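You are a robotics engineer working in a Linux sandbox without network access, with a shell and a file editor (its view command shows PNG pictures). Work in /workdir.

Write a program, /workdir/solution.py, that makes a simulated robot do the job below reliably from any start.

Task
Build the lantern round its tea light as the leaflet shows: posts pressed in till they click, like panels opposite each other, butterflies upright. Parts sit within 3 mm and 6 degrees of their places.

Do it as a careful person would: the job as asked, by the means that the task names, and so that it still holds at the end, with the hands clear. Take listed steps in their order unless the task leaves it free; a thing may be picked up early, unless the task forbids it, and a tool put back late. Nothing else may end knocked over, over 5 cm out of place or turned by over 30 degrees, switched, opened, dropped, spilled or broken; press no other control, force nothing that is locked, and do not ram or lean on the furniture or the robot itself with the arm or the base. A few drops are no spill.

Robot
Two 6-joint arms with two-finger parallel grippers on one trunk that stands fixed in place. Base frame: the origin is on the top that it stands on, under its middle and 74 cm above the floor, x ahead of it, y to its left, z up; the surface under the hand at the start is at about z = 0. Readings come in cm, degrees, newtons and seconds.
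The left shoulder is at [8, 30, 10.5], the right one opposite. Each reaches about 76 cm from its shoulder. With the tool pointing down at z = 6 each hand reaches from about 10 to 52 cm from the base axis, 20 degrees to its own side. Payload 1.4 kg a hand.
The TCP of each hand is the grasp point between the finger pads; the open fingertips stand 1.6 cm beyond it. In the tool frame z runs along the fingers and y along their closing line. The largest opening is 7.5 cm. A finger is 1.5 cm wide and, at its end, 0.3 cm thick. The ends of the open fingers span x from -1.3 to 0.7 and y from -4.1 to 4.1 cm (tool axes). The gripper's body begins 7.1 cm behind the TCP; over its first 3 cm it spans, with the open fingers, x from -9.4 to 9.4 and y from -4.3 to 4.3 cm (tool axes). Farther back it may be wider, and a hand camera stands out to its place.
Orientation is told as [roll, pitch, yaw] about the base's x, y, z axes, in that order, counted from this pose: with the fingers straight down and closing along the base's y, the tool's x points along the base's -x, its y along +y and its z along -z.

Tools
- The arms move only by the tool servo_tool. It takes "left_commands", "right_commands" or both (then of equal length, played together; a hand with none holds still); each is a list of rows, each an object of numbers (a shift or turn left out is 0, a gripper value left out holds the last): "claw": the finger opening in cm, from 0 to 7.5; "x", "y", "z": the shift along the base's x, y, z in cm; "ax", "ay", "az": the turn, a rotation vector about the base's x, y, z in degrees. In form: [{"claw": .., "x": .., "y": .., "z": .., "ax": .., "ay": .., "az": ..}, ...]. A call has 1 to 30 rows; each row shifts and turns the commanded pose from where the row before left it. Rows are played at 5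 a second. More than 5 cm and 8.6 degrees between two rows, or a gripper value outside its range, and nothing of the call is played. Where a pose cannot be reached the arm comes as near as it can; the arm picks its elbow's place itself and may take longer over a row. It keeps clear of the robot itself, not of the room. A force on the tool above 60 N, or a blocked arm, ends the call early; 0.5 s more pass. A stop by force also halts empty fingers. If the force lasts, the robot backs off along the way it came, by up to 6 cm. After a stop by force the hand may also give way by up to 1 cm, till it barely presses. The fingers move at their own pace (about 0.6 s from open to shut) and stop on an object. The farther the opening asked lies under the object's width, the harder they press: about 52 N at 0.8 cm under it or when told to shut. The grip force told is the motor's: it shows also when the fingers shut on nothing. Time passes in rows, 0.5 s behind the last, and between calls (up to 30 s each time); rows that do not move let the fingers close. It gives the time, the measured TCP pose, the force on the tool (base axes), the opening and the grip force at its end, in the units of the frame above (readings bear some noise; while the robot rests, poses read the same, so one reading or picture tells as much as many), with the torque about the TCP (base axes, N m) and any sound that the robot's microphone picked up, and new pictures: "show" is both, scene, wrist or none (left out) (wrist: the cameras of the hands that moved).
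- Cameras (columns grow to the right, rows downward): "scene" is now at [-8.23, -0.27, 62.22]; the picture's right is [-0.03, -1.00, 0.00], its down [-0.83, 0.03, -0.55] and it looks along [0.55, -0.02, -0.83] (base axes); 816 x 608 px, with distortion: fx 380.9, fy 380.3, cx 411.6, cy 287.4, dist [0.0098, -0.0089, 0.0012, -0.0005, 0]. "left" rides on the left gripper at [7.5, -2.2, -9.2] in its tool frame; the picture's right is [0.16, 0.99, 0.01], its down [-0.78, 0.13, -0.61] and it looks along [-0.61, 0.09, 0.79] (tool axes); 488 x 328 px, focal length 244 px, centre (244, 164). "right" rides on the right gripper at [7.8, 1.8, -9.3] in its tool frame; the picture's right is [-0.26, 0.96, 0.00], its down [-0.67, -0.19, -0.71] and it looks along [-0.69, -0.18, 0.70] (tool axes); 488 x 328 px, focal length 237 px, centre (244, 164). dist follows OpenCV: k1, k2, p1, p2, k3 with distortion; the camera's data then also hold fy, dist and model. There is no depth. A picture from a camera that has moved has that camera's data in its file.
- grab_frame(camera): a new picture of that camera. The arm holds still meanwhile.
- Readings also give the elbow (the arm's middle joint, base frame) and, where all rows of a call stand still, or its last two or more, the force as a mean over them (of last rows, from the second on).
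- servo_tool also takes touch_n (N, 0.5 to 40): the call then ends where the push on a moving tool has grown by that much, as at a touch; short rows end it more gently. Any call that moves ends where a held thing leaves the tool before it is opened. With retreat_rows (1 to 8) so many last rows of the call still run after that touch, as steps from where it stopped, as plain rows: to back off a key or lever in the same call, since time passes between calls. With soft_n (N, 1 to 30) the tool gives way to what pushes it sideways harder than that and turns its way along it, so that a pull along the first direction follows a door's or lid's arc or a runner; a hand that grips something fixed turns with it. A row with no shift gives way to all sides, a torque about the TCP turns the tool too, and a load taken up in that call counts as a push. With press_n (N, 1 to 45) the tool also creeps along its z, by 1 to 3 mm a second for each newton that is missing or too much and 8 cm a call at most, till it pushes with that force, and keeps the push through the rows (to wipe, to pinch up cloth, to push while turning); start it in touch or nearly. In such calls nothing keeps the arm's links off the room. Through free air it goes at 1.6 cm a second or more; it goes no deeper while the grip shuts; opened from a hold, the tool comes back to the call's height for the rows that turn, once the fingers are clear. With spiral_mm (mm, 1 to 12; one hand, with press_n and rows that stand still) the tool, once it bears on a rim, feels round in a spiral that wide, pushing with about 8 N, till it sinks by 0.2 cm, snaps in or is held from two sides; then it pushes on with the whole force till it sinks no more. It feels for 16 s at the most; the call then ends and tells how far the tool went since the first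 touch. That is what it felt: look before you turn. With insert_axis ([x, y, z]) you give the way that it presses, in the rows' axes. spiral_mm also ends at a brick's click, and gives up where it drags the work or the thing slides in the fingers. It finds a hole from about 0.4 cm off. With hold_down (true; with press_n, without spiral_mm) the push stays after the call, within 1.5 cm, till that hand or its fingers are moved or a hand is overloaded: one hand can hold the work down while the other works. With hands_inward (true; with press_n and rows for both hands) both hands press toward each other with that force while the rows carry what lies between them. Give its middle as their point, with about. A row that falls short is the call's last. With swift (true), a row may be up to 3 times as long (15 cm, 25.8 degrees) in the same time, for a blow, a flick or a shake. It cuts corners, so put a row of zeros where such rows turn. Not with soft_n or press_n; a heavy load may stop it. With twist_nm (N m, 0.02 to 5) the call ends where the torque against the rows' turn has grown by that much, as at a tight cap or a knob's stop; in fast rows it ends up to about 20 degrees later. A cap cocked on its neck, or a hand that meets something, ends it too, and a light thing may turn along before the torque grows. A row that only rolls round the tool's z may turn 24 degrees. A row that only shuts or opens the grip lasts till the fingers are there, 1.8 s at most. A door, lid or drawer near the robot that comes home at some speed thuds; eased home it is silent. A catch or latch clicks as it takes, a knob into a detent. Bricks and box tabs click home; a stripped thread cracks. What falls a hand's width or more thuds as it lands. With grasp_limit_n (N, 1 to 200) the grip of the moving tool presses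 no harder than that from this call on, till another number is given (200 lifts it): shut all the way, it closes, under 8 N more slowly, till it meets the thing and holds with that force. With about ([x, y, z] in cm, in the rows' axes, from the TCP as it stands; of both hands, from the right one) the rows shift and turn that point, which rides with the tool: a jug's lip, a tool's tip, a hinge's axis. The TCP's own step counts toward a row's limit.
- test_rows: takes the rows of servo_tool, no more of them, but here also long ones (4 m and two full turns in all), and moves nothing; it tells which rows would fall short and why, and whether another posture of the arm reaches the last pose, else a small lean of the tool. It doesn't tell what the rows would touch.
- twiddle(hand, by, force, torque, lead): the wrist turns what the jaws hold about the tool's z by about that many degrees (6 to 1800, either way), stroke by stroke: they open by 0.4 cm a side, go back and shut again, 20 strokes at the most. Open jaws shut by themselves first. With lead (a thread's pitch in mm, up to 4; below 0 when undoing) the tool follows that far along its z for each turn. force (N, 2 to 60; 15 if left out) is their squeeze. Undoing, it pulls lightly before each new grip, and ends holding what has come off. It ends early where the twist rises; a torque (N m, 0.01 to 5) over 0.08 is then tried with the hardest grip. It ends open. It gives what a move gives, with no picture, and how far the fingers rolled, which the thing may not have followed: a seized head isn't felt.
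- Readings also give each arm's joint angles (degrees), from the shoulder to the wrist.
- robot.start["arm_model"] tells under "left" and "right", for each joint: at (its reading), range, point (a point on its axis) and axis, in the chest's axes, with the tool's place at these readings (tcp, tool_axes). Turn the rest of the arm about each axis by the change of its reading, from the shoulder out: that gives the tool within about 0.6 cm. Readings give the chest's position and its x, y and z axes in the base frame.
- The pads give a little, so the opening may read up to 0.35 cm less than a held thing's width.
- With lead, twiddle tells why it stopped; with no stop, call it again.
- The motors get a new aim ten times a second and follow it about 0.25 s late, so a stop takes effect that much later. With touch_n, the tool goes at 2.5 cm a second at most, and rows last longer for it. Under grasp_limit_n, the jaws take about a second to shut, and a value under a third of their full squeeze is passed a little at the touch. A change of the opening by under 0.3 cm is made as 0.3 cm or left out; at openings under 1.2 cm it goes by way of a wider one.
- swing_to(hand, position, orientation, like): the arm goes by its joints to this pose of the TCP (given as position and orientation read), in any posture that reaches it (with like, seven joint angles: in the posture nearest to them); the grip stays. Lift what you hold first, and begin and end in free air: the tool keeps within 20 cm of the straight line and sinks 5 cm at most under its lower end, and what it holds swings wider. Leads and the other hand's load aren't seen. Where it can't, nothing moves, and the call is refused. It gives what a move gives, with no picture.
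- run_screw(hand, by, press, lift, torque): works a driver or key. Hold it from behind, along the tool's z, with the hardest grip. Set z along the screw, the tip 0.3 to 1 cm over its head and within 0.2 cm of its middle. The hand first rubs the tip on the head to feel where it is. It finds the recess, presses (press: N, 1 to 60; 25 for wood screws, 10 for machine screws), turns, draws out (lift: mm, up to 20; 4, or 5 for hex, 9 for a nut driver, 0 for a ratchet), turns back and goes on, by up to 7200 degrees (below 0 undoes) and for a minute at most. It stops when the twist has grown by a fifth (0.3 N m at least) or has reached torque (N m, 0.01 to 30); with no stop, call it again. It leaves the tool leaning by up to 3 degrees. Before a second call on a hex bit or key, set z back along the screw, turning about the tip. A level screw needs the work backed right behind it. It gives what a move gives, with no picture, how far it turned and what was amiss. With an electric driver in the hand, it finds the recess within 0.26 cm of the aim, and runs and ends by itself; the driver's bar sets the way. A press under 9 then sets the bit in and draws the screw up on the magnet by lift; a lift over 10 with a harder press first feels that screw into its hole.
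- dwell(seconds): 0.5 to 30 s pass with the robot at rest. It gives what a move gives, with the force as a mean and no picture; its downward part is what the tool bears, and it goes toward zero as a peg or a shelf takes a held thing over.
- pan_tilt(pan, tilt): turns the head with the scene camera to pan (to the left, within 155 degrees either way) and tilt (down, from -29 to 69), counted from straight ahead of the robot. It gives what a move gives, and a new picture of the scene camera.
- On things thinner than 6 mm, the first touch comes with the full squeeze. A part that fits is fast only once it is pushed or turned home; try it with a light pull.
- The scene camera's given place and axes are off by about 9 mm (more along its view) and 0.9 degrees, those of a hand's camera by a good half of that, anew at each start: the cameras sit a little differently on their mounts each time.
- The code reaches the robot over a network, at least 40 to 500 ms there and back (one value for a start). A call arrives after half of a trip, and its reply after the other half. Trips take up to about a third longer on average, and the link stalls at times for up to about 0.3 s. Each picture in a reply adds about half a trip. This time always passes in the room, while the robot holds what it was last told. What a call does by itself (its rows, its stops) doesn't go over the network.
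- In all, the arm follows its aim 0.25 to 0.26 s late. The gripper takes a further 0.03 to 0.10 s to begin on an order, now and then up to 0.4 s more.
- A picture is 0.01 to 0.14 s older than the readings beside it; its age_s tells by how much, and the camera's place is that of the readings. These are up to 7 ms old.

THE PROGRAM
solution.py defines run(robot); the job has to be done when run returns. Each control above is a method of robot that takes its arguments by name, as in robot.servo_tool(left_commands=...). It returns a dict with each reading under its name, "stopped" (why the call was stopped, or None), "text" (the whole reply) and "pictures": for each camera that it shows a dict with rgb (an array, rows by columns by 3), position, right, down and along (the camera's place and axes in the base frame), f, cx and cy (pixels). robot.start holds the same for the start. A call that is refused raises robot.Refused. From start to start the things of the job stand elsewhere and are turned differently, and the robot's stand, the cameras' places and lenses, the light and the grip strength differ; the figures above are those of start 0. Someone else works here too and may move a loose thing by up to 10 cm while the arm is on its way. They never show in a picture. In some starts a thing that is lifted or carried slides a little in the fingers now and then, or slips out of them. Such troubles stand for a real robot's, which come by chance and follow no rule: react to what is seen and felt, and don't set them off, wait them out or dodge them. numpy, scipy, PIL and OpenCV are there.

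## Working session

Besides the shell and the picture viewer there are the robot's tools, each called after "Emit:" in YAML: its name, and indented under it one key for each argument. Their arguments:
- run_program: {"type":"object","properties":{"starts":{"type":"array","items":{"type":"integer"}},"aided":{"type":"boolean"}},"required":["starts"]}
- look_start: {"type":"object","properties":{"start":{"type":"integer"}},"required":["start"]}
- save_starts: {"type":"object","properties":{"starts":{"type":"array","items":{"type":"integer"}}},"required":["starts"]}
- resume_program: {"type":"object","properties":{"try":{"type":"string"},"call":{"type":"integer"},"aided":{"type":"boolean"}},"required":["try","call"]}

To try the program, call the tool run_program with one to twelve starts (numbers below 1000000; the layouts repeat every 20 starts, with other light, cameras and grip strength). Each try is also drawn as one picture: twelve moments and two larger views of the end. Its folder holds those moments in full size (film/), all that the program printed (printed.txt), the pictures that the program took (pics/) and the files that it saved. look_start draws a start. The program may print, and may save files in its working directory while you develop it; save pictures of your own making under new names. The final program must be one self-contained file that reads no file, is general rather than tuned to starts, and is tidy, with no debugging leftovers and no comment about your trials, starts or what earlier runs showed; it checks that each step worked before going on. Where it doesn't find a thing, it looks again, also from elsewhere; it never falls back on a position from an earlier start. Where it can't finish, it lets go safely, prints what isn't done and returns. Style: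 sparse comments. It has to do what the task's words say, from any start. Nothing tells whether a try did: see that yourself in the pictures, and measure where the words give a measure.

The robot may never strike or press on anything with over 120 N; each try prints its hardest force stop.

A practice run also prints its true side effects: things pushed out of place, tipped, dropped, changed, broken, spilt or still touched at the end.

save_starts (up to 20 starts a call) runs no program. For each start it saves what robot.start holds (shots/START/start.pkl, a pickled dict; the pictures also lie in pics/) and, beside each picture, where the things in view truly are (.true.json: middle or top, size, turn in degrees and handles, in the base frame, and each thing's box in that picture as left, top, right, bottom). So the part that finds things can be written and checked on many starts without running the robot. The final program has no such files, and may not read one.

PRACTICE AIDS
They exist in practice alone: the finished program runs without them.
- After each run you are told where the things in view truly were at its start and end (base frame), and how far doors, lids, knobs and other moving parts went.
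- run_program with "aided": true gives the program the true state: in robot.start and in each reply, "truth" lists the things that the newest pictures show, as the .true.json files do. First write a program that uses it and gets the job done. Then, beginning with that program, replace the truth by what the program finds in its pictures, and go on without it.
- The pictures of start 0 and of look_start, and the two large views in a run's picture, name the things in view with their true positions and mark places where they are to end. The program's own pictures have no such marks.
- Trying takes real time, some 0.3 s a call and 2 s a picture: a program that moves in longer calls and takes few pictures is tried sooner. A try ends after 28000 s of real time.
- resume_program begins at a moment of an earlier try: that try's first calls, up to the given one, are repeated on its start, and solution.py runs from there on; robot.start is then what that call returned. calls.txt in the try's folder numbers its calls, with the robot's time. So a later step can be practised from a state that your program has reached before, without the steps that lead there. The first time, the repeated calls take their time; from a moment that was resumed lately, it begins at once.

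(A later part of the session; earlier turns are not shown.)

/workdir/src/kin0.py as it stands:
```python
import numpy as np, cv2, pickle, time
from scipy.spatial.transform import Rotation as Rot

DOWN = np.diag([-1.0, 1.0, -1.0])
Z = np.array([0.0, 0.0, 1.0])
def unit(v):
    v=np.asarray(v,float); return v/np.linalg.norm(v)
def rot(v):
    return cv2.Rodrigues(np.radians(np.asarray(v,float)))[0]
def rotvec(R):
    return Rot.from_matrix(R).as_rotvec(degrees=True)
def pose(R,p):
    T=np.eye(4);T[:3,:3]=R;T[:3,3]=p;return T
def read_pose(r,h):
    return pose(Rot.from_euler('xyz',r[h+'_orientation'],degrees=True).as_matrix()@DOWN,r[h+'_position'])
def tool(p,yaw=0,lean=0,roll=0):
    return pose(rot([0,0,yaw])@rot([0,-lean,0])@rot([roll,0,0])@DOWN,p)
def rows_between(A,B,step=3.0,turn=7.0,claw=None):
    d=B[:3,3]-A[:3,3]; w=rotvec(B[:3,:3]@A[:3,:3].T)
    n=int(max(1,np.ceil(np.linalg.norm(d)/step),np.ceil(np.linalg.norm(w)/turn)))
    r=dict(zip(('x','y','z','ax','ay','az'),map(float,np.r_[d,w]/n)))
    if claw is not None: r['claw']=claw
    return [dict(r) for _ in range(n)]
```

View /workdir/v/a.png

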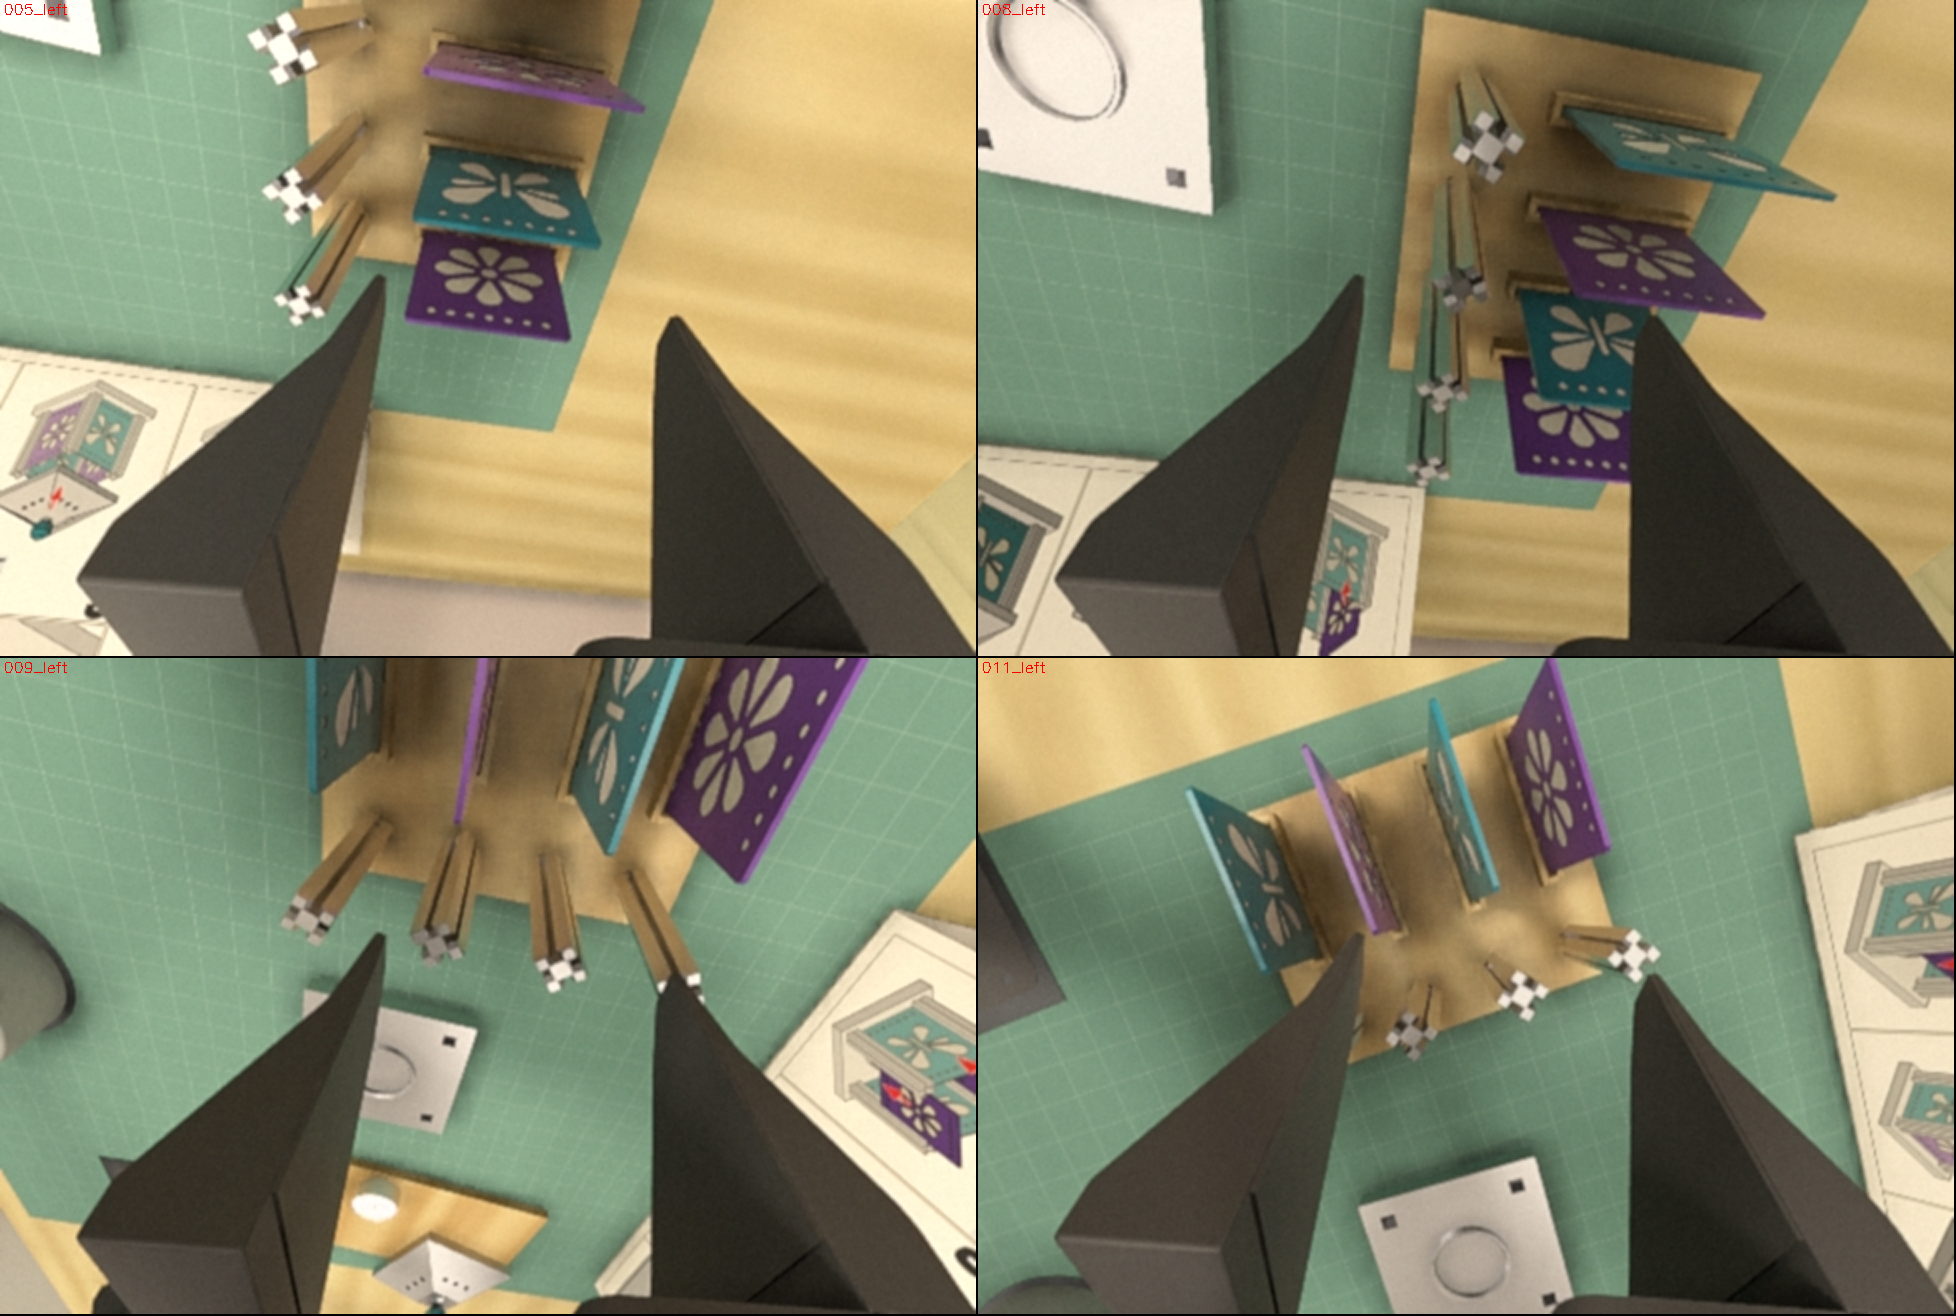

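View /workdir/v/b.png

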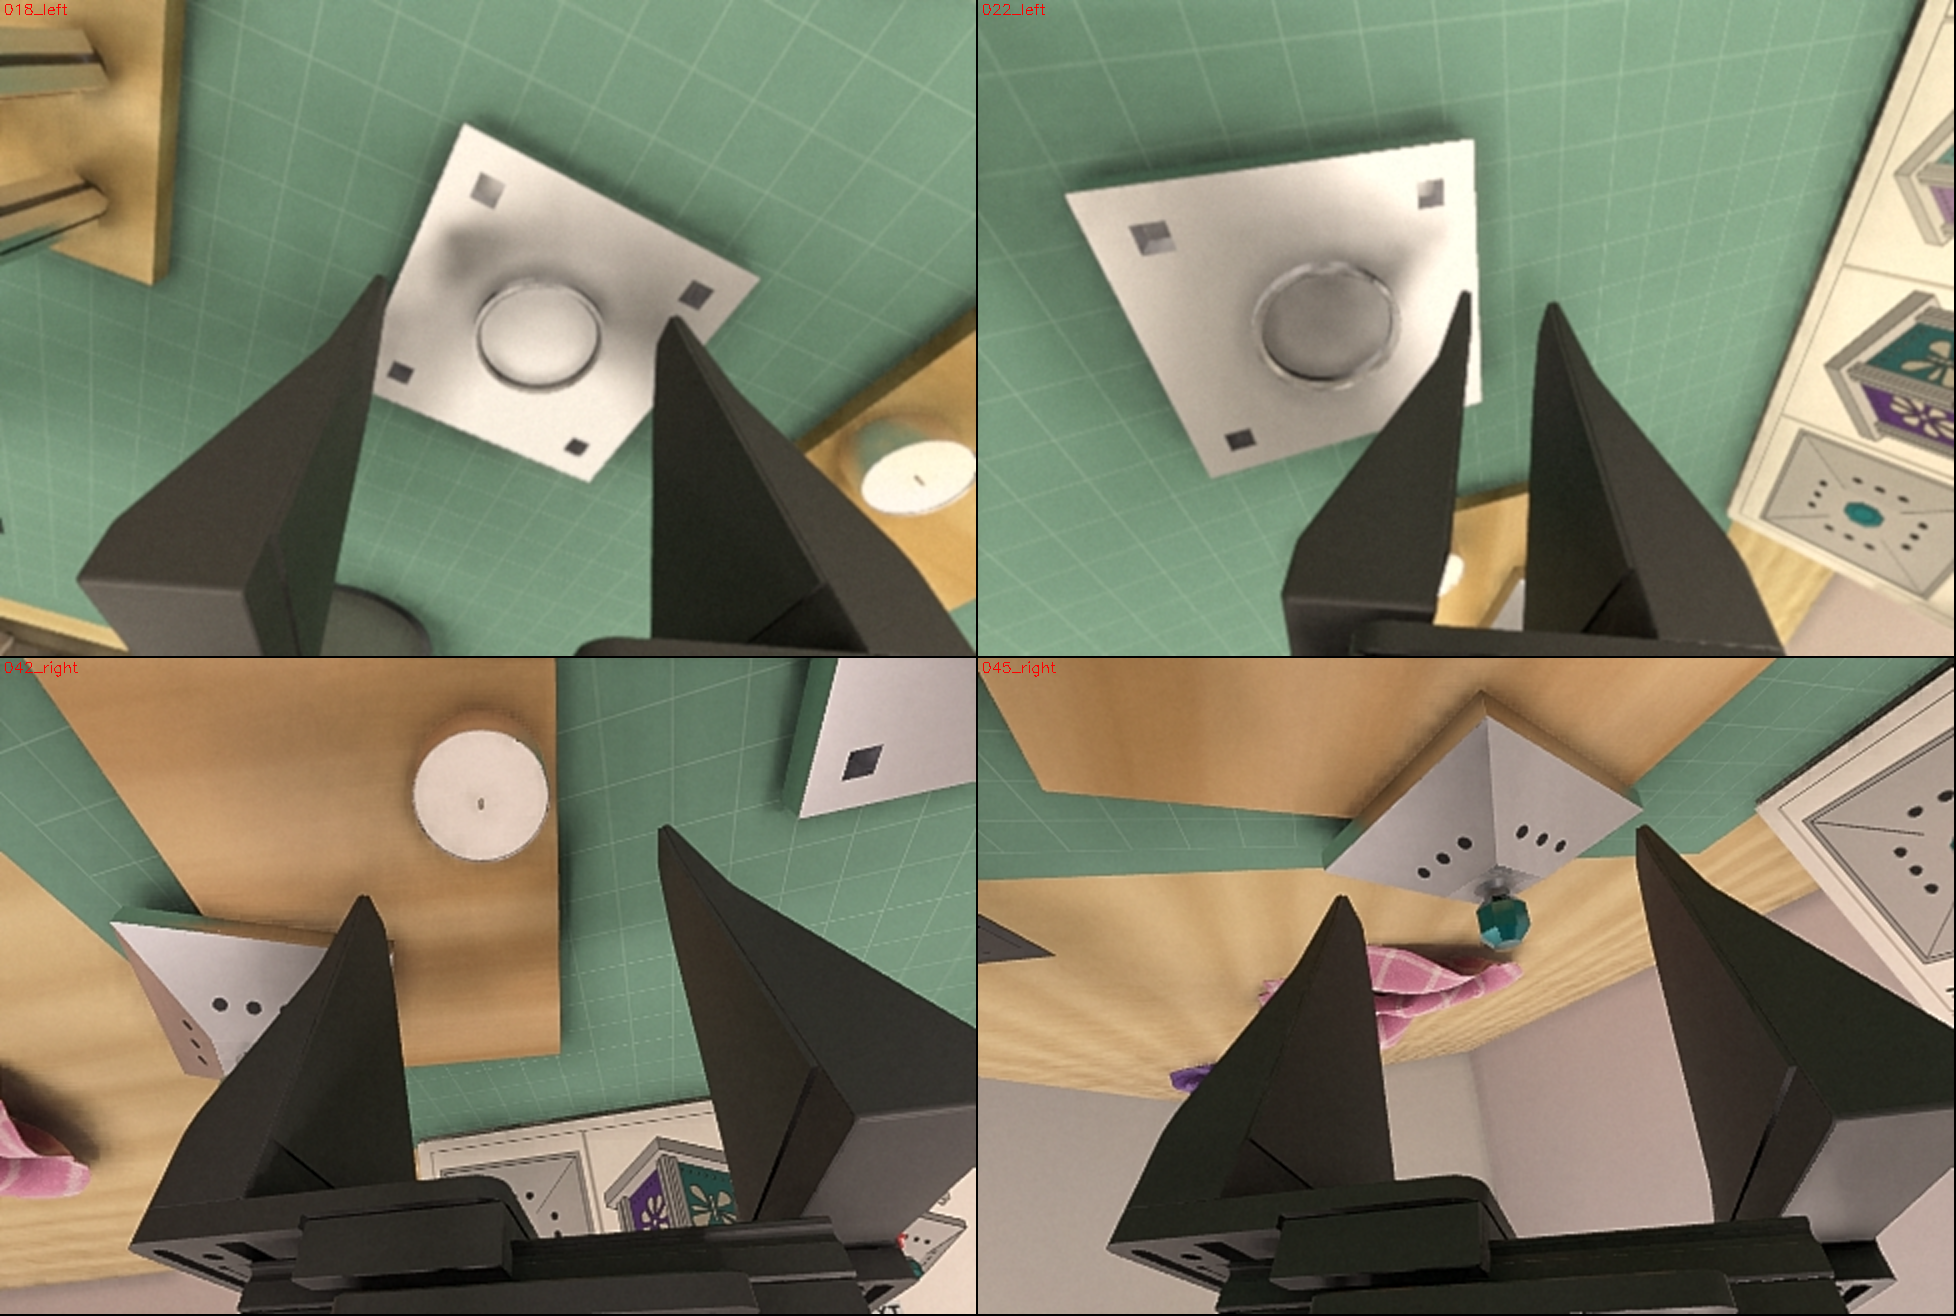

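```bash
cd /workdir; cat > t1.py <<'E'
exec(open('src/kin0.py').read())
from scipy.optimize import least_squares
L=pickle.load(open('runs/003_start0/log.pkl','rb'))
def fk(q,g,side):
    s=1 if side=='left' else -1
    bx,by,bz,sh,l1,l2,al,l3,tx,tz,ty=g
    R=rot([0,0,-s*q[0]]); p=np.array([bx,s*by,bz])+R@[sh,0,0]
    R=R@rot([0,q[1],0]); p=p+R@[0,0,l1]
    R=R@rot([0,q[2],0]); p=p+R@[al,0,l2]
    R=R@rot([0,q[3],0]); p=p+R@[0,0,l3]
    R=R@rot([-s*(q[4]-90),0,0])@rot([0,0,-s*q[5]])
    return pose(R,p+R@[tx,ty,tz])
D=[(h,np.delete(r[h+'_joint angles'],2),read_pose(r,h)) for _,_,r in L[:-1] for h in ('left','right')]
def res(g):
    o=[]
    for h,q,T in D:
        F=fk(q,g,h); o.append(np.r_[F[:3,3]-T[:3,3],rotvec(F[:3,:3]@T[:3,:3].T)])
    return np.array(o)
g0=[6,30,10.5,2,26.4,24.5,-6,7.4,4.4,16.6,0]
print(res(g0).std(0),res(g0).mean(0))
r=least_squares(lambda g:res(g).ravel(),g0);print(r.x.round(2),res(r.x).std(0),np.abs(res(r.x)).max(0))
for s in (0,1,6,19):
  d=pickle.load(open(f'shots/{s}/start.pkl','rb'))
  for h in ('left','right'):
    m=d['arm_model'][h];P=np.array(m['point']);A=np.array(m['axis']);R=np.array(m['tool_axes']).T
    W=P[5]+A[5]*((P[6]-P[5])@A[5])
    print(s,h,P[0],np.linalg.norm(P[3]-P[1]).round(2),np.linalg.norm(P[4]-P[3]).round(2),np.linalg.norm(W-P[4]).round(2),(R.T@(m['tcp']-W)).round(2),d['chest position'])
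E
python3 t1.py
```

```text
[0.01808721 0.0158244  0.03066656 0.02948091 0.036959   0.0640382 ] [-0.01006561  0.00669802  0.03843981  0.00673462  0.00251235  0.03905747]
[ 5.97 30.01 10.55  2.16 26.41 24.4  -5.91  7.39  4.4  16.66 -0.  ] [0.01398478 0.01293255 0.02263287 0.02948091 0.036959   0.0640382 ] [0.04428764 0.03256616 0.06261951 0.15246325 0.11058944 0.10584229]
0 left [ 6.   30.   -4.09] 26.41 25.22 7.4 [ 4.4  -0.   16.63] [-0.0, -0.03, 10.5]
0 right [  6.   -30.    -4.09] 26.4 25.23 7.4 [ 4.4  -0.   16.63] [-0.0, -0.03, 10.5]
1 left [ 6.   30.   -4.09] 26.4 25.21 7.4 [ 4.4   0.   16.63] [-0.01, -0.0, 10.48]
1 right [  6.   -30.    -4.09] 26.41 25.23 7.4 [ 4.41  0.   16.63] [-0.01, -0.0, 10.48]
6 left [ 6.   30.   -4.09] 26.4 25.23 7.41 [ 4.39  0.   16.63] [-0.0, 0.0, 10.49]
6 right [  6.   -30.    -4.09] 26.4 25.22 7.41 [ 4.41 -0.   16.62] [-0.0, 0.0, 10.49]
19 left [ 6.   30.   -4.09] 26.4 25.23 7.39 [ 4.39 -0.   16.64] [0.0, -0.02, 10.51]
19 right [  6.   -30.    -4.09] 26.4 25.22 7.4 [ 4.39  0.   16.63] [0.0, -0.02, 10.51]
```

```bash
cd /workdir; cat > src/kin.py <<'E'
import numpy as np
import cv2
from scipy import ndimage
from scipy.optimize import least_squares
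from scipy.spatial.transform import Rotation

# ---------------------------------------------------------------- geometry

X, Y, Z = np.eye(3)
DOWN = np.diag([-1.0, 1.0, -1.0])
SIDE = {"left": 1, "right": -1}
LOW = np.array([-148.0, -88, 2, -88, 2, -118])
HIGH = np.array([173.0, 118, 175, 88, 178, 118])
LINKS = np.array([[2, 0, 0], [0, 0, 26.4], [-6, 0, 24.5], [0, 0, 7.4], [0, 0, 0], [4.4, 0, 16.63]])


def norm(v):
    return np.linalg.norm(v, axis=-1)


def unit(v):
    v = np.asarray(v, float)
    return v / np.maximum(norm(v), 1e-12)[..., None]


def wrap(a, period=360.0):
    return (a + period / 2) % period - period / 2


def rot(v):
    return cv2.Rodrigues(np.radians(np.asarray(v, float)))[0]


def rotvec(R):
    return Rotation.from_matrix(R).as_rotvec(degrees=True)


def pose(R, p):
    T = np.eye(4)
    T[:3, :3], T[:3, 3] = R, p
    return T


def shift(p):
    return pose(np.eye(3), p)


def upright(p, yaw):
    return pose(rot(Z * yaw), p)


def inv(T):
    return pose(T[:3, :3].T, -T[:3, :3].T @ T[:3, 3])


def apply(T, points):
    return np.asarray(points, float) @ T[:3, :3].T + T[:3, 3]


def nudge(T, d):
    return pose(rot(d[3:6]) @ T[:3, :3], T[:3, 3] + d[:3])


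def gap(A, B):
    """The shift and turn that nudge B to A."""
    return np.r_[A[:3, 3] - B[:3, 3], rotvec(A[:3, :3] @ B[:3, :3].T)]


def heading(T):
    return np.degrees(np.arctan2(T[1, 0], T[0, 0]))


def tool_pose(p, yaw=0.0, lean=0.0, roll=0.0):
    return pose(rot(Z * yaw) @ rot(-Y * lean) @ rot(X * roll) @ DOWN, p)


def chain(side, q):
    """Joint places, joint axes and the tool's pose."""
    axes = (-side * Z, Y, Y, Y, -side * X, -side * Z)
    R, p = np.eye(3), np.array([6.0, 30.0 * side, 10.5])
    places, turns = [], []
    for axis, angle, link in zip(axes, q - np.array([0, 0, 0, 0, 90, 0]), LINKS):
        places.append(p)
        turns.append(R @ axis)
        R = R @ rot(axis * angle)
        p = p + R @ link
    return np.array(places), np.array(turns), pose(R, p)


def forward(side, q):
    return chain(side, q)[2]


def jacobian(side, q):
    places, turns, T = chain(side, q)
    return np.vstack([np.radians(np.cross(turns, T[:3, 3] - places)).T, turns.T])


def inverse(side, T):
    """Joint angles with the elbow up, or None beyond the arm's length."""
    w = apply(T, -LINKS[5]) - [6.0, 30.0 * side, 10.5]
    swing = np.degrees(np.arctan2(w[1], w[0]))
    R = rot(-Z * swing) @ T[:3, :3]
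    pitch = np.degrees(np.arctan2(R[0, 2], R[2, 2])) % 360
    R = rot(-Y * pitch) @ R
    tilt = np.degrees(np.arctan2(-R[1, 2], R[2, 2]))
    roll = np.degrees(np.arctan2(-R[0, 1], R[0, 0]))
    out = np.hypot(w[0], w[1]) - 2 - 7.4 * np.sin(np.radians(pitch))
    up = w[2] - 7.4 * np.cos(np.radians(pitch))
    upper, fore = norm(LINKS[1]), norm(LINKS[2])
    c = (out ** 2 + up ** 2 - upper ** 2 - fore ** 2) / (2 * upper * fore)
    if abs(c) > 0.985:
        return None
    bend = np.arccos(c)
    shoulder = np.degrees(np.arctan2(out, up) - np.arctan2(fore * np.sin(bend), upper + fore * c))
    elbow = np.degrees(bend + np.arctan2(6, 24.5))
    return np.array([-side * swing, shoulder, elbow, pitch - shoulder - elbow, 90 - side * tilt, -side * roll])


def joint_room(q):
    return -99.0 if q is None else float(np.minimum(q - LOW, HIGH - q).min())


E
cat > src/ex2.py <<'E'
import pickle,time
def read_pose(r,h):
    return pose(Rotation.from_euler('xyz',r[h+'_orientation'],degrees=True).as_matrix()@DOWN,r[h+'_position'])
def run(robot):
    log=[('start',None,robot.start)]
    rng=np.random.default_rng(1)
    qc={h:inverse(SIDE[h],read_pose(robot.start,h)) for h in SIDE}
    def go(h,q,show='none',claw=None,still=2):
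        s=SIDE[h];q0=qc[h]
        n=1
        while True:
            Ts=[forward(s,q0+(q-q0)*k/n) for k in range(n+1)]
            G=np.array([gap(b,a) for a,b in zip(Ts,Ts[1:])])
            if norm(G[:,:3]).max()<3 and norm(G[:,3:]).max()<7.5: break
            n+=1
        rows=[dict(zip(('x','y','z','ax','ay','az'),map(float,g))) for g in G]+[{'x':0} for _ in range(still)]
        if claw is not None: rows[0]['claw']=claw
        while len(rows)>30:
            robot.servo_tool(**{h+'_commands':rows[:20]});rows=rows[20:]
        r=robot.servo_tool(**{h+'_commands':rows},show=show)
        qc[h]=q
        qm=inverse(s,read_pose(r,h))
        print(len(log),h,r['t'],np.round(q-q0,1),np.round(qm-q,2),r['stopped'],'reach' in r['text'])
        log.append((h,q,r))
        return r
    B=[t for t in robot.start['truth'] if 'base' in t['name']][0]['centre']
    def rand(h):
        s=SIDE[h]
        while True:
            p=[rng.uniform(18,33),B[1]+s*rng.uniform(-3,20),rng.uniform(14,20)]
            T=tool_pose(p,-s*rng.uniform(-50,150),rng.uniform(-40,25),rng.uniform(-15,15))
            q=inverse(s,T)
            if joint_room(q)<5: continue
            ok=True
            for k in range(1,11):
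                P,_,F=chain(s,qc[h]+(q-qc[h])*k/10)
                pts=apply(F,[[0,4,1.6],[0,-4,1.6],[-10,0,-8],[9,0,-9],[-4.4,0,-20]])
                if pts[:,2].min()<11.5 or pts[:,0].max()>(44 if k>5 else 52) or (np.hypot(pts[:,0]+3,pts[:,1])<17).any(): ok=False
            if ok: return q
    try:
        for h in SIDE:
            go(h,inverse(SIDE[h],tool_pose([33,SIDE[h]*32,16],0,5)),'wrist')
        for h in SIDE:
            home=qc[h].copy()
            for k in range(24):
                go(h,rand(h),'wrist',claw=[7.5,0,3,5,1.5,0][k%6])
            if h=='left':
                for j in range(6):
                    for d in (1,1,1,-0.4,-0.4,-0.4,-0.4,-0.4,-0.4,-0.1,-0.1,-0.1,-0.3):
                        q=qc[h].copy();q[j]+=d;go(h,q,still=1)
            q=qc[h].copy()
            go(h,home)
        log.append(('grab',None,robot.grab_frame(camera='scene')))
    finally:
        pickle.dump(log,open('log.pkl','wb'))
E
cat src/kin.py src/ex2.py > solution.py; python3 -c "
exec(open('solution.py').read())
for s in (1,-1):
  q=np.array([30,10,100,60,70,40.]);print(inverse(s,forward(s,q)))
d=pickle.load(open('shots/0/start.pkl','rb'))
for h in SIDE: print(inverse(SIDE[h],read_pose(d,h)).round(2),d['arm_model'][h]['at'])
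"
```

```text
[ 30.  10. 100.  60.  70.  40.]
[ 30.  10. 100.  60.  70.  40.]
[ 0.72 24.97 75.99 79.33 89.4   0.92] [0.69, 24.91, 0.0, 76.09, 79.26, 89.36, 0.85]
[ 0.52 25.43 73.65 81.53 89.2  -0.28] [0.52, 25.44, 0.0, 73.59, 81.58, 89.2, -0.28]
```

Emit:
run_program:
  starts: [0,3,17,7]
  aided: true

```text
start 0: the program ran to its end; ended at 228 s after 131 calls; force stops 0; side effects: none; picture: runs/004_start0/film.png
truly, at the start (base frame, cm): square lantern base middle [24.5, -2.5, 0.9], turned -96.0 degrees; teal butterfly panel middle [23.9, 19.4, 5.1], turned -92.0 degrees; purple flower panel middle [27.9, 19.3, 5.1], turned -92.0 degrees; teal butterfly panel middle [32.1, 19.2, 5.1], turned -92.0 degrees; purple flower panel middle [36.1, 19.0, 5.1], turned -92.0 degrees; white wax tea light middle [24.7, -16.5, 1.8], turned 24.0 degrees; lantern roof middle [31.1, -28.0, 3.7], turned -120.0 degrees; grooved post middle [23.6, 12.6, 5.1], turned 153.0 degrees; grooved post middle [27.6, 12.4, 5.1], turned 121.0 degrees; grooved post middle [31.6, 12.3, 5.1], turned -52.0 degrees; grooved post middle [35.7, 12.2, 5.1], turned -61.0 degrees; roof board middle [28.1, -21.5, 0.5], turned -102.0 degrees; panel rack middle [29.8, 16.9, 1.1], turned -92.0 degrees; lantern leaflet middle [57.0, -8.5, 13.1], turned -94.0 degrees; pink napkin middle [27.9, -54.4, 1.5], its own corners [[23.9, -57.2, 0.0], [19.1, -50.8, 0.0], [25.0, -43.2, 0.0], [38.3, -63.8, 0.0]], 32% lying open
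truly, at the end (base frame, cm): square lantern base middle [24.5, -2.5, 0.9], turned -96.0 degrees; teal butterfly panel middle [23.9, 19.4, 5.1], turned -92.0 degrees; purple flower panel middle [27.9, 19.3, 5.1], turned -92.0 degrees; teal butterfly panel middle [32.1, 19.2, 5.1], turned -92.0 degrees; purple flower panel middle [36.1, 19.0, 5.1], turned -92.0 degrees; white wax tea light middle [24.7, -16.5, 1.8], turned 24.0 degrees; lantern roof middle [31.1, -28.0, 3.7], turned -120.0 degrees; grooved post middle [23.6, 12.6, 5.1], turned 153.0 degrees; grooved post middle [27.6, 12.4, 5.1], turned 121.0 degrees; grooved post middle [31.6, 12.3, 5.1], turned -52.0 degrees; grooved post middle [35.7, 12.2, 5.1], turned -61.0 degrees; roof board middle [28.1, -21.5, 0.5], turned -102.0 degrees; panel rack middle [29.8, 16.9, 1.1], turned -92.0 degrees; pink napkin middle [27.9, -54.4, 1.5], its own corners [[23.9, -57.2, 0.0], [19.1, -50.8, 0.0], [25.0, -43.2, 0.0], [38.3, -63.8, 0.0]], 32% lying open; lantern leaflet middle [57.0, -8.5, 13.1], turned -94.0 degrees
.3   1.04 -0.65 -0.43] None False
107 right 159.5 [  2.6 -10.3   7.2   4.8  -7.4 -33.8] [-0.22  0.8  -1.13 -0.35  0.62  0.77] None False
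108 right 161.1 [ -6.5  18.2 -21.    9.5   3.7  11.4] [ 0.28 -1.04  1.43 -0.74 -0.62 -0.64] None False
109 right 163.3 [ 15.1  -7.5   7.1 -18.3 -18.2 -15.9] [-0.44  0.86 -0.76  0.88  0.76  0.41] None False
110 right 166.3 [-24.1 -12.1  18.5  12.7  23.1  40. ] [ 0.2   0.62 -0.44 -0.89 -1.05 -0.67] None False
111 right 167.8 [ 7.1 -1.7 -3.   4.3  8.5 19.9] [-0.71  0.44  1.08 -0.76 -0.99 -1.19] None False
112 right 169.6 [  3.5  10.5 -11.7 -13.4  -6.3 -14.5] [ 0.15 -0.94  1.02  1.29  1.03  1.17] None False
113 right 171.6 [-29.1  -0.5  -4.2  13.9 -27.1 -53.7] [ 0.18 -0.45  1.43 -0.88  0.79  0.77] None False
114 right 175.8 [ 35.2   1.4   9.1  -1.5  37.5 -74.2] [-0.34 -0.75 -0.69  0.65 -1.11  0.55] None False
115 right 177.8 [ 14.6 -28.5  25.2   0.1  -4.2  16. ] [-0.52  0.57 -0.79 -0.3   0.82 -0.7 ] None False
116 right 182.8 [-22.2  13.2 -12.3 -18.5 -20.  121. ] [ 0.06 -0.68  0.98  0.99  0.54 -0.89] None False
117 right 186.8 [ 19.2  12.7 -14.8  19.8  -1.8 -91.4] [-0.34 -0.67  0.9  -0.4   0.71  0.59] None False
118 right 189.0 [  8.9  23.2 -18.6  -0.1  29.3 -15. ] [-0.15 -0.84  0.54  0.1  -1.17  0.72] None False
119 right 192.8 [-30.7 -16.   12.1   0.4 -37.8  62. ] [ 0.16  1.02 -0.91 -0.44  0.71 -0.64] None False
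120 right 196.2 [ -2.8 -13.   16.5 -14.    9.8  80.3] [ 0.24  1.   -0.96  0.92 -0.6  -0.74] None False
121 right 201.8 [  27.4   11.3  -11.7    1.5   -8.3 -143.4] [-0.31 -1.04  1.23 -0.44  0.85  0.54] None False
122 right 204.4 [-40.6 -20.5  13.5   1.6  -2.1   6.8] [ 0.11  0.65 -1.13 -0.28  0.56 -0.6 ] None False
123 right 207.6 [ 31.6  32.4 -33.7   9.1  20.4 105.4] [-0.23 -0.68  0.67 -0.46 -0.68 -0.73] None False
124 right 211.0 [  2.1 -26.1  31.5 -13.   -6.9 -83.6] [-0.34  0.48 -0.77  0.94  0.39  0.69] None False
125 right 215.2 [-24.2  14.4 -11.8  16.2 -13.   90.8] [ 0.37 -0.49  0.56 -0.23  1.12 -0.56] None False
126 right 217.0 [10.8  7.5 -7.2 -5.6  9.9 30.7] [-0.32 -0.51  0.79  0.51 -0.82 -0.56] None False
127 right 218.6 [  4.6  -1.1   2.1   2.7 -15.5   1.4] [-0.23  0.48 -0.83 -0.35  0.99 -0.32] None False
128 right 221.2 [ -7.2   5.2  -7.7  -9.2  12.3 -54.5] [ 0.11 -0.75  0.68  1.13 -0.76  0.55] None False
129 right 224.6 [  9.7  -4.3   1.   10.5   9.4 -73.9] [-0.42  1.18 -0.13 -0.8  -0.71  0.56] None False
130 right 228.4 [-56.1  -5.1   6.7  -1.9  -7.4  42.3] [ 0.08  1.06 -0.74  0.72  0.74 -0.53] None False

start 3: the program ran to its end; ended at 250 s after 131 calls; force stops 0; side effects: none; picture: runs/004_start3/film.png
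truly, at the start (base frame, cm): square lantern base middle [22.8, -1.1, 0.4], turned 16.0 degrees; teal butterfly panel middle [18.6, 18.3, 4.6], turned -78.0 degrees; purple flower panel middle [22.6, 19.1, 4.6], turned -78.0 degrees; teal butterfly panel middle [26.5, 19.9, 4.6], turned -78.0 degrees; purple flower panel middle [30.5, 20.7, 4.6], turned -78.0 degrees; white wax tea light middle [38.5, -26.0, 1.2], turned 57.0 degrees; lantern roof middle [35.7, -16.4, 3.1], turned 5.0 degrees; grooved post middle [19.8, 11.4, 4.6], turned -148.0 degrees; grooved post middle [23.7, 12.3, 4.6], turned -155.0 degrees; grooved post middle [27.7, 13.1, 4.6], turned 179.0 degrees; grooved post middle [31.7, 13.9, 4.6], turned 11.0 degrees; roof board middle [31.8, -22.4, -0.1], turned -80.0 degrees; panel rack middle [24.8, 17.2, 0.5], turned -78.0 degrees; pink napkin middle [44.2, -53.1, 1.0], its own corners [[41.1, -56.9, -0.5], [34.7, -52.1, -0.5], [38.2, -43.2, -0.5], [56.8, -59.1, -0.5]], 32% lying open; lantern leaflet middle [56.1, -4.5, 12.3], turned -82.0 degrees
truly, at the end (base frame, cm): square lantern base middle [22.8, -1.1, 0.4], turned 16.0 degrees; teal butterfly panel middle [18.6, 18.3, 4.6], turned -78.0 degrees; purple flower panel middle [22.6, 19.1, 4.6], turned -78.0 degrees; teal butterfly panel middle [26.5, 19.9, 4.6], turned -78.0 degrees; purple flower panel middle [30.5, 20.7, 4.6], turned -78.0 degrees; white wax tea light middle [38.5, -26.0, 1.2], turned 57.0 degrees; lantern roof middle [35.7, -16.4, 3.1], turned 5.0 degrees; grooved post middle [19.8, 11.4, 4.6], turned -148.0 degrees; grooved post middle [23.7, 12.3, 4.6], turned -155.0 degrees; grooved post middle [27.7, 13.1, 4.6], turned 179.0 degrees; grooved post middle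 [31.7, 13.9, 4.6], turned 11.0 degrees; roof board middle [31.8, -22.4, -0.1], turned -80.0 degrees; panel rack middle [24.8, 17.2, 0.5], turned -78.0 degrees; pink napkin middle [44.2, -53.1, 1.0], its own corners [[41.1, -56.9, -0.5], [34.7, -52.1, -0.5], [38.2, -43.2, -0.5], [56.8, -59.1, -0.5]], 32% lying open; lantern leaflet middle [56.1, -4.5, 12.3], turned -82.0 degrees
.93  1.17 -1.02 -0.79] None False
107 right 178.4 [ 24.2  31.8 -25.    7.7  11.5  -2.4] [-0.37 -0.7   1.18 -0.81 -0.77  0.57] None False
108 right 180.8 [  2.9 -10.3   7.6   4.1  -7.4 -33.6] [-0.41  0.99 -0.94 -0.62  0.52  0.58] None False
109 right 182.6 [ -6.8  18.1 -21.7  10.3   3.4  11.2] [ 0.3  -1.22  1.63 -1.11 -0.62 -0.83] None False
110 right 185.0 [ 14.6  -7.2   7.1 -19.1 -17.8 -16.5] [-0.4   1.02 -0.74  0.94  0.64  0.51] None False
111 right 188.2 [-22.6 -12.8  19.5  13.1  22.7  41.6] [ 0.66  0.74 -0.67 -0.6  -0.64 -0.39] None False
112 right 190.0 [ 7.  -1.3 -3.2  4.6  8.5 19.9] [-0.42  0.49  1.04 -0.6  -0.94 -0.77] None False
113 right 192.0 [  2.8  10.5 -12.2 -13.4  -5.9 -15.5] [-0.38 -0.76  1.02  1.13  0.61  0.87] None False
114 right 194.2 [-28.2  -2.1  -2.5  12.8 -27.2 -52.7] [ 0.32  0.9   1.1  -0.86  0.72  0.63] None False
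115 right 198.7 [ 34.2   3.3   7.    0.   37.  -75. ] [-0.37 -0.76 -0.69 -0.65 -0.92  0.63] None False
116 right 200.9 [ 14.9 -27.9  26.2  -1.5  -4.1  16.2] [-0.39  0.61 -1.02  0.71  0.63 -0.26] None False
117 right 206.1 [-21.8  12.2 -12.2 -18.3 -19.3 121. ] [ 0.27 -0.35  0.97  0.85  0.4  -0.72] None False
118 right 210.3 [ 18.1  13.2 -15.8  20.2  -2.6 -92.3] [-0.42 -0.56  0.99 -0.56  0.44  0.63] None False
119 right 212.7 [  8.3  23.9 -20.6   1.7  29.2 -15.6] [-0.39 -0.51  0.7  -0.49 -1.04  0.62] None False
120 right 216.7 [-29.3 -17.4  14.6  -1.4 -37.7  63.3] [ 0.14  1.12 -0.73  0.68  0.41 -0.98] None False
121 right 220.3 [ -2.3 -13.1  17.  -14.1  10.3  80.6] [ 0.28  0.75 -0.55  0.63 -0.65 -0.69] None False
122 right 226.2 [  26.    12.1  -13.     1.8   -8.6 -144.7] [-0.54 -0.76  0.93 -0.52  0.59  0.67] None False
123 right 229.0 [-38.2 -22.1  15.7   0.6  -1.2   9. ] [ 0.55  0.8  -1.01 -0.77  0.69 -0.34] None False
124 right 232.4 [ 29.5  34.1 -36.7  11.1  19.6 103.4] [-0.51 -1.11  1.34 -1.08 -0.91 -0.88] None False
125 right 236.0 [  2.5 -26.4  33.2 -14.4  -6.6 -83.3] [-0.45  0.97 -1.02  1.15  0.46  0.62] None False
126 right 240.4 [-23.6  13.5 -11.4  16.3 -13.5  91.5] [ 0.34 -0.9   1.34 -0.95  0.54 -0.73] None False
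127 right 242.2 [10.2  8.1 -8.1 -4.9 10.  30.1] [-0.22 -0.86  0.98  0.68 -0.43 -0.58] None False
128 right 244.1 [  4.5  -1.    2.1   2.2 -15.6   1.3] [-0.44  0.05 -0.51 -0.67  0.94 -0.42] None False
129 right 246.1 [ -8.    4.2   0.7   2.8 -21.4  -2.1] [ 0.29 -1.14 -0.34 -1.06  0.94  0.38] None False
130 right 250.1 [-47.2 -10.6   2.   -3.4  35.8 -85.6] [ 0.27  1.24 -0.96  1.06 -0.67  0.66] None False

start 17: the program ran to its end; ended at 257 s after 131 calls; force stops 0; side effects: none; picture: runs/004_start17/film.png
truly, at the start (base frame, cm): square lantern base middle [24.5, -0.2, 0.4], turned -120.0 degrees; teal butterfly panel middle [24.0, 20.8, 4.7], turned -93.0 degrees; purple flower panel middle [28.2, 20.6, 4.7], turned -93.0 degrees; teal butterfly panel middle [32.3, 20.4, 4.7], turned -93.0 degrees; purple flower panel middle [36.3, 20.2, 4.7], turned -93.0 degrees; white wax tea light middle [25.7, -25.0, 1.2], turned 179.0 degrees; lantern roof middle [21.3, -17.8, 3.2], turned 84.0 degrees; grooved post middle [23.5, 13.7, 4.7], turned -49.0 degrees; grooved post middle [27.6, 13.5, 4.7], turned 72.0 degrees; grooved post middle [31.8, 13.3, 4.7], turned -4.0 degrees; grooved post middle [35.9, 13.1, 4.7], turned 171.0 degrees; panel rack middle [29.9, 18.1, 0.5], turned -93.0 degrees; roof board middle [22.0, -19.3, -0.1], turned -94.0 degrees; lantern leaflet middle [54.3, -7.8, 11.8], turned -105.0 degrees; pink napkin middle [23.2, -51.9, 0.9], its own corners [[19.0, -54.4, -0.6], [14.7, -47.7, -0.6], [21.0, -40.5, -0.6], [33.0, -62.0, -0.6]], 32% lying open
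truly, at the end (base frame, cm): square lantern base middle [24.5, -0.2, 0.4], turned -120.0 degrees; teal butterfly panel middle [24.0, 20.8, 4.7], turned -93.0 degrees; purple flower panel middle [28.2, 20.6, 4.7], turned -93.0 degrees; teal butterfly panel middle [32.3, 20.4, 4.7], turned -93.0 degrees; purple flower panel middle [36.3, 20.2, 4.7], turned -93.0 degrees; white wax tea light middle [25.7, -25.0, 1.2], turned 179.0 degrees; lantern roof middle [21.3, -17.8, 3.2], turned 84.0 degrees; grooved post middle [23.5, 13.7, 4.7], turned -49.0 degrees; grooved post middle [27.6, 13.5, 4.7], turned 72.0 degrees; grooved post middle [31.8, 13.3, 4.7], turned -4.0 degrees; grooved post middle [35.9, 13.1, 4.7], turned 171.0 degrees; panel rack middle [29.9, 18.1, 0.5], turned -93.0 degrees; roof board middle [22.0, -19.3, -0.1], turned -94.0 degrees; pink napkin middle [23.2, -51.9, 0.9], its own corners [[19.0, -54.4, -0.6], [14.7, -47.7, -0.6], [21.0, -40.5, -0.6], [33.0, -62.0, -0.6]], 32% lying open; lantern leaflet middle [54.3, -7.8, 11.8], turned -105.0 degrees
.67  0.78] None False
107 right 177.8 [ -7.   -3.    6.6  -1.3   1.3 111.1] [ 0.55  0.76 -0.61  0.27 -0.45 -0.72] None False
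108 right 180.5 [ 10.3  -2.6   2.4 -15.8  32.7  46. ] [-0.31  0.51 -0.61  0.64 -0.83 -0.76] None False
109 right 185.7 [  15.    10.2   -7.8   12.2   -1.  -129.1] [-0.26 -0.67  1.13 -0.5   0.25  0.82] None False
110 right 190.1 [-13.1  -8.7   6.6 -14.6  -6.9 101.4] [ 0.18  1.12 -1.06  0.83  0.32 -0.92] None False
111 right 194.1 [  7.1   7.2 -16.2  16.2 -17.3 -89.1] [-0.59 -0.63  1.27 -0.8   0.35  0.59] None False
112 right 198.2 [-25.8 -21.7  25.2 -17.    9.2  81.6] [ 0.24  0.65 -0.91  0.82 -0.85 -0.99] None False
113 right 200.4 [ 22.7  32.4 -26.2   8.4  10.5  -3.6] [-0.09 -0.7   1.09 -0.66 -0.64  0.75] None False
114 right 202.8 [  3.  -10.3   7.9   3.7  -7.4 -33.5] [-0.3   0.9  -0.71 -0.64  0.66  0.68] None False
115 right 205.0 [  7.4  11.1 -15.   -8.7 -14.2  -5.7] [-0.29 -0.88  1.19  0.61  0.54  0.74] None False
116 right 208.2 [-21.8 -13.2  20.3  13.3  22.5  42.6] [ 0.33  1.22 -1.06 -0.41 -0.75 -0.91] None False
117 right 210.0 [ 6.9 -1.1 -3.4  4.8  8.5 19.8] [-0.33  0.83  0.96 -0.7  -0.9  -0.84] None False
118 right 211.9 [  2.4  10.5 -12.5 -13.4  -5.6 -16. ] [-0.3  -0.78  0.88  1.    0.52  0.8 ] None False
119 right 214.1 [-27.6  -3.1  -1.4  12.  -27.3 -52.1] [ 0.29  1.04  1.12 -0.66  0.84  0.78] None False
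120 right 218.5 [ 33.5   4.5   5.7   1.   36.7 -75.6] [-0.36 -0.68 -0.78 -0.44 -0.86  0.72] None False
121 right 220.7 [ 15.  -27.6  26.9  -2.5  -4.1  16.3] [-0.29  0.52 -0.6   0.43  0.89 -0.56] None False
122 right 226.0 [-21.5  11.6 -12.1 -18.1 -18.8 121.2] [ 0.25 -0.65  1.26  0.57  0.41 -0.99] None False
123 right 230.2 [ 17.4  13.5 -16.5  20.4  -3.1 -92.9] [-0.35 -0.63  0.93 -0.28  0.47  0.88] None False
124 right 233.3 [-20.6   6.1  -5.7   0.2  -8.4  48.1] [ 0.45 -0.91  1.08 -0.39  0.84 -0.46] None False
125 right 236.9 [ -2.1 -13.1  17.4 -14.2  10.6  80.8] [ 0.25  0.85 -0.52  0.49 -0.68 -0.72] None False
126 right 242.7 [  25.2   12.7  -13.9    2.    -8.8 -145.5] [-0.33 -0.84  1.26 -0.73  0.51  0.88] None False
127 right 245.5 [-36.8 -23.   17.1  -0.1  -0.7  10.4] [ 0.24  0.47 -0.4  -0.35  0.44 -0.87] None False
128 right 248.8 [ 28.1  35.2 -38.8  12.5  19.  102.1] [-0.5  -1.09  1.57 -0.94 -0.93 -0.99] None False
129 right 252.4 [  2.7 -26.6  34.3 -15.4  -6.4 -83.1] [-0.17  0.92 -0.74  0.7   0.72  0.99] None False
130 right 256.4 [-65.1  12.3 -13.3  13.3  -5.   34.3] [ 0.12 -1.15  1.57 -0.77  0.6  -0.87] None False

start 7: the program ran to its end; ended at 241 s after 131 calls; force stops 0; side effects: none; picture: runs/004_start7/film.png
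truly, at the start (base frame, cm): square lantern base middle [30.5, -13.5, 0.6], turned 11.0 degrees; teal butterfly panel middle [29.1, 10.3, 4.7], turned -114.0 degrees; purple flower panel middle [32.7, 8.7, 4.7], turned -114.0 degrees; teal butterfly panel middle [36.2, 7.1, 4.7], turned -114.0 degrees; purple flower panel middle [39.8, 5.5, 4.7], turned -114.0 degrees; white wax tea light middle [23.4, -27.6, 1.4], turned -126.0 degrees; lantern roof middle [34.0, -30.5, 3.3], turned -141.0 degrees; grooved post middle [26.2, 4.2, 4.7], turned 130.0 degrees; grooved post middle [29.8, 2.6, 4.7], turned -154.0 degrees; grooved post middle [33.3, 1.1, 4.7], turned -83.0 degrees; grooved post middle [36.9, -0.5, 4.7], turned 36.0 degrees; roof board middle [29.0, -29.6, 0.2], turned -99.0 degrees; lantern leaflet middle [58.2, -15.1, 12.1], turned -92.0 degrees; panel rack middle [33.4, 6.0, 0.8], turned -114.0 degrees; pink napkin middle [26.6, -64.2, 1.2], its own corners [[22.4, -66.7, -0.3], [18.0, -60.0, -0.3], [24.4, -52.8, -0.3], [36.3, -74.3, -0.3]], 32% lying open
truly, at the end (base frame, cm): square lantern base middle [30.5, -13.5, 0.6], turned 11.0 degrees; teal butterfly panel middle [29.1, 10.3, 4.7], turned -114.0 degrees; purple flower panel middle [32.7, 8.7, 4.7], turned -114.0 degrees; teal butterfly panel middle [36.2, 7.1, 4.7], turned -114.0 degrees; purple flower panel middle [39.8, 5.5, 4.7], turned -114.0 degrees; white wax tea light middle [23.4, -27.6, 1.4], turned -126.0 degrees; lantern roof middle [34.0, -30.5, 3.3], turned -141.0 degrees; grooved post middle [26.2, 4.2, 4.7], turned 130.0 degrees; grooved post middle [29.8, 2.6, 4.7], turned -154.0 degrees; grooved post middle [33.3, 1.1, 4.7], turned -83.0 degrees; grooved post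 middle [36.9, -0.5, 4.7], turned 36.0 degrees; roof board middle [29.0, -29.6, 0.2], turned -99.0 degrees; panel rack middle [33.4, 6.0, 0.8], turned -114.0 degrees; lantern leaflet middle [58.2, -15.1, 12.1], turned -92.0 degrees; pink napkin middle [26.6, -64.2, 1.2], its own corners [[22.4, -66.7, -0.3], [18.0, -60.0, -0.3], [24.4, -52.8, -0.3], [36.3, -74.3, -0.3]], 32% lying open
.75  0.94] None False
107 right 170.3 [ 49.7  14.6 -12.9  -3.8  25.6 123.5] [ 0.   -0.38  0.69  0.88 -0.6  -0.66] None False
108 right 173.9 [ -5.9 -24.6  21.5  -2.4 -10.8 -90.6] [ 0.42  0.72 -1.08  1.08  0.52  0.85] None False
109 right 177.2 [  6.3  18.5 -13.    1.6  -0.4  83. ] [-0.51 -0.71  1.18  0.01  0.41 -0.84] None False
110 right 179.9 [-15.7   6.9  -2.    1.6   2.6  41.5] [ 0.65 -0.5   0.85 -0.65 -0.42 -0.53] None False
111 right 184.7 [   3.7   -5.2   -1.1   -2.4   -9.3 -127.9] [-0.39  0.8   1.04  0.86  0.67  0.87] None False
112 right 188.2 [  8.9 -25.8  16.8   4.7  29.4  86.2] [-0.43  0.57 -1.05 -0.76 -0.77 -0.75] None False
113 right 191.7 [ -8.6  29.9  -3.1   4.3   8.9 -70.4] [ 0.41 -0.82  0.95 -0.69 -0.97  0.64] None False
114 right 195.0 [  4.   -3.4 -15.5  -9.6 -14.7  61.2] [-0.64  0.71  1.03  0.68  0.43 -1.14] None False
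115 right 197.8 [  9.3  -2.3   3.    6.4 -31.9 -36.5] [-0.53  0.61 -0.66 -1.    0.68  0.89] None False
116 right 201.3 [ 13.1 -18.7  16.7  -0.   42.7 -65.3] [-0.69  0.57 -0.98 -0.66 -1.24  0.61] None False
117 right 204.6 [-49.6   8.2  -8.6  -4.1 -24.8  26. ] [ 0.31 -0.24  0.84  0.93  0.49 -0.92] None False
118 right 207.9 [ 25.7   3.6  10.1  -0.4  21.3 -47.9] [-0.46 -0.2  -0.97  0.47 -0.97  0.74] None False
119 right 213.5 [ 12.4   2.2 -17.    2.2  -1.5 171.2] [-0.39 -0.41  0.64 -0.55 -0.54 -0.78] None False
120 right 215.6 [-11.2  12.3  -3.9   4.9 -32.6 -17. ] [ 0.41 -0.85  1.11 -0.66  0.64  0.71] None False
121 right 218.6 [ 23.9 -20.1  18.  -15.   29.4 -25.6] [-0.48  0.59 -1.    1.1  -0.83  0.61] None False
122 right 221.3 [-31.1  17.9 -17.3   9.2 -11.5 -76.6] [ 0.61 -0.47  1.06 -0.87  0.78  0.91] None False
123 right 223.6 [ -1.7 -14.5  16.8   4.3  10.8  35.5] [ 0.72  0.72 -0.73 -0.7  -0.91 -0.63] None False
124 right 226.1 [ 12.6  12.5 -16.  -17.2 -21.7  15.7] [-0.05 -0.32  1.06  0.74  0.53 -0.49] None False
125 right 228.4 [-21.8  -6.1   5.1  -1.5  10.8 -17.1] [ 0.56  0.78 -1.07  1.22 -0.63  0.82] None False
126 right 230.0 [  7.2  10.2 -14.2  10.6   1.3   3.6] [-0.4  -0.73  1.06 -0.93 -0.56 -0.53] None False
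127 right 233.1 [ 10.    0.1  15.3   1.5  23.6 -47.5] [-0.42 -0.47 -1.23 -0.35 -0.96  0.81] None False
128 right 235.6 [ -4.4 -18.    4.7   2.7 -41.1   5.3] [ 0.33  0.41 -0.74 -0.8   0.47 -0.77] None False
129 right 237.3 [  5.7  16.6 -15.5  -2.   -3.2  -2.5] [-0.46 -0.8   1.52  0.29  0.64  0.77] None False
130 right 241.2 [-39.8   9.9  -7.4   4.3  14.3  62.2] [ 0.47 -0.48  0.79 -0.64 -0.81 -0.92] None False
```

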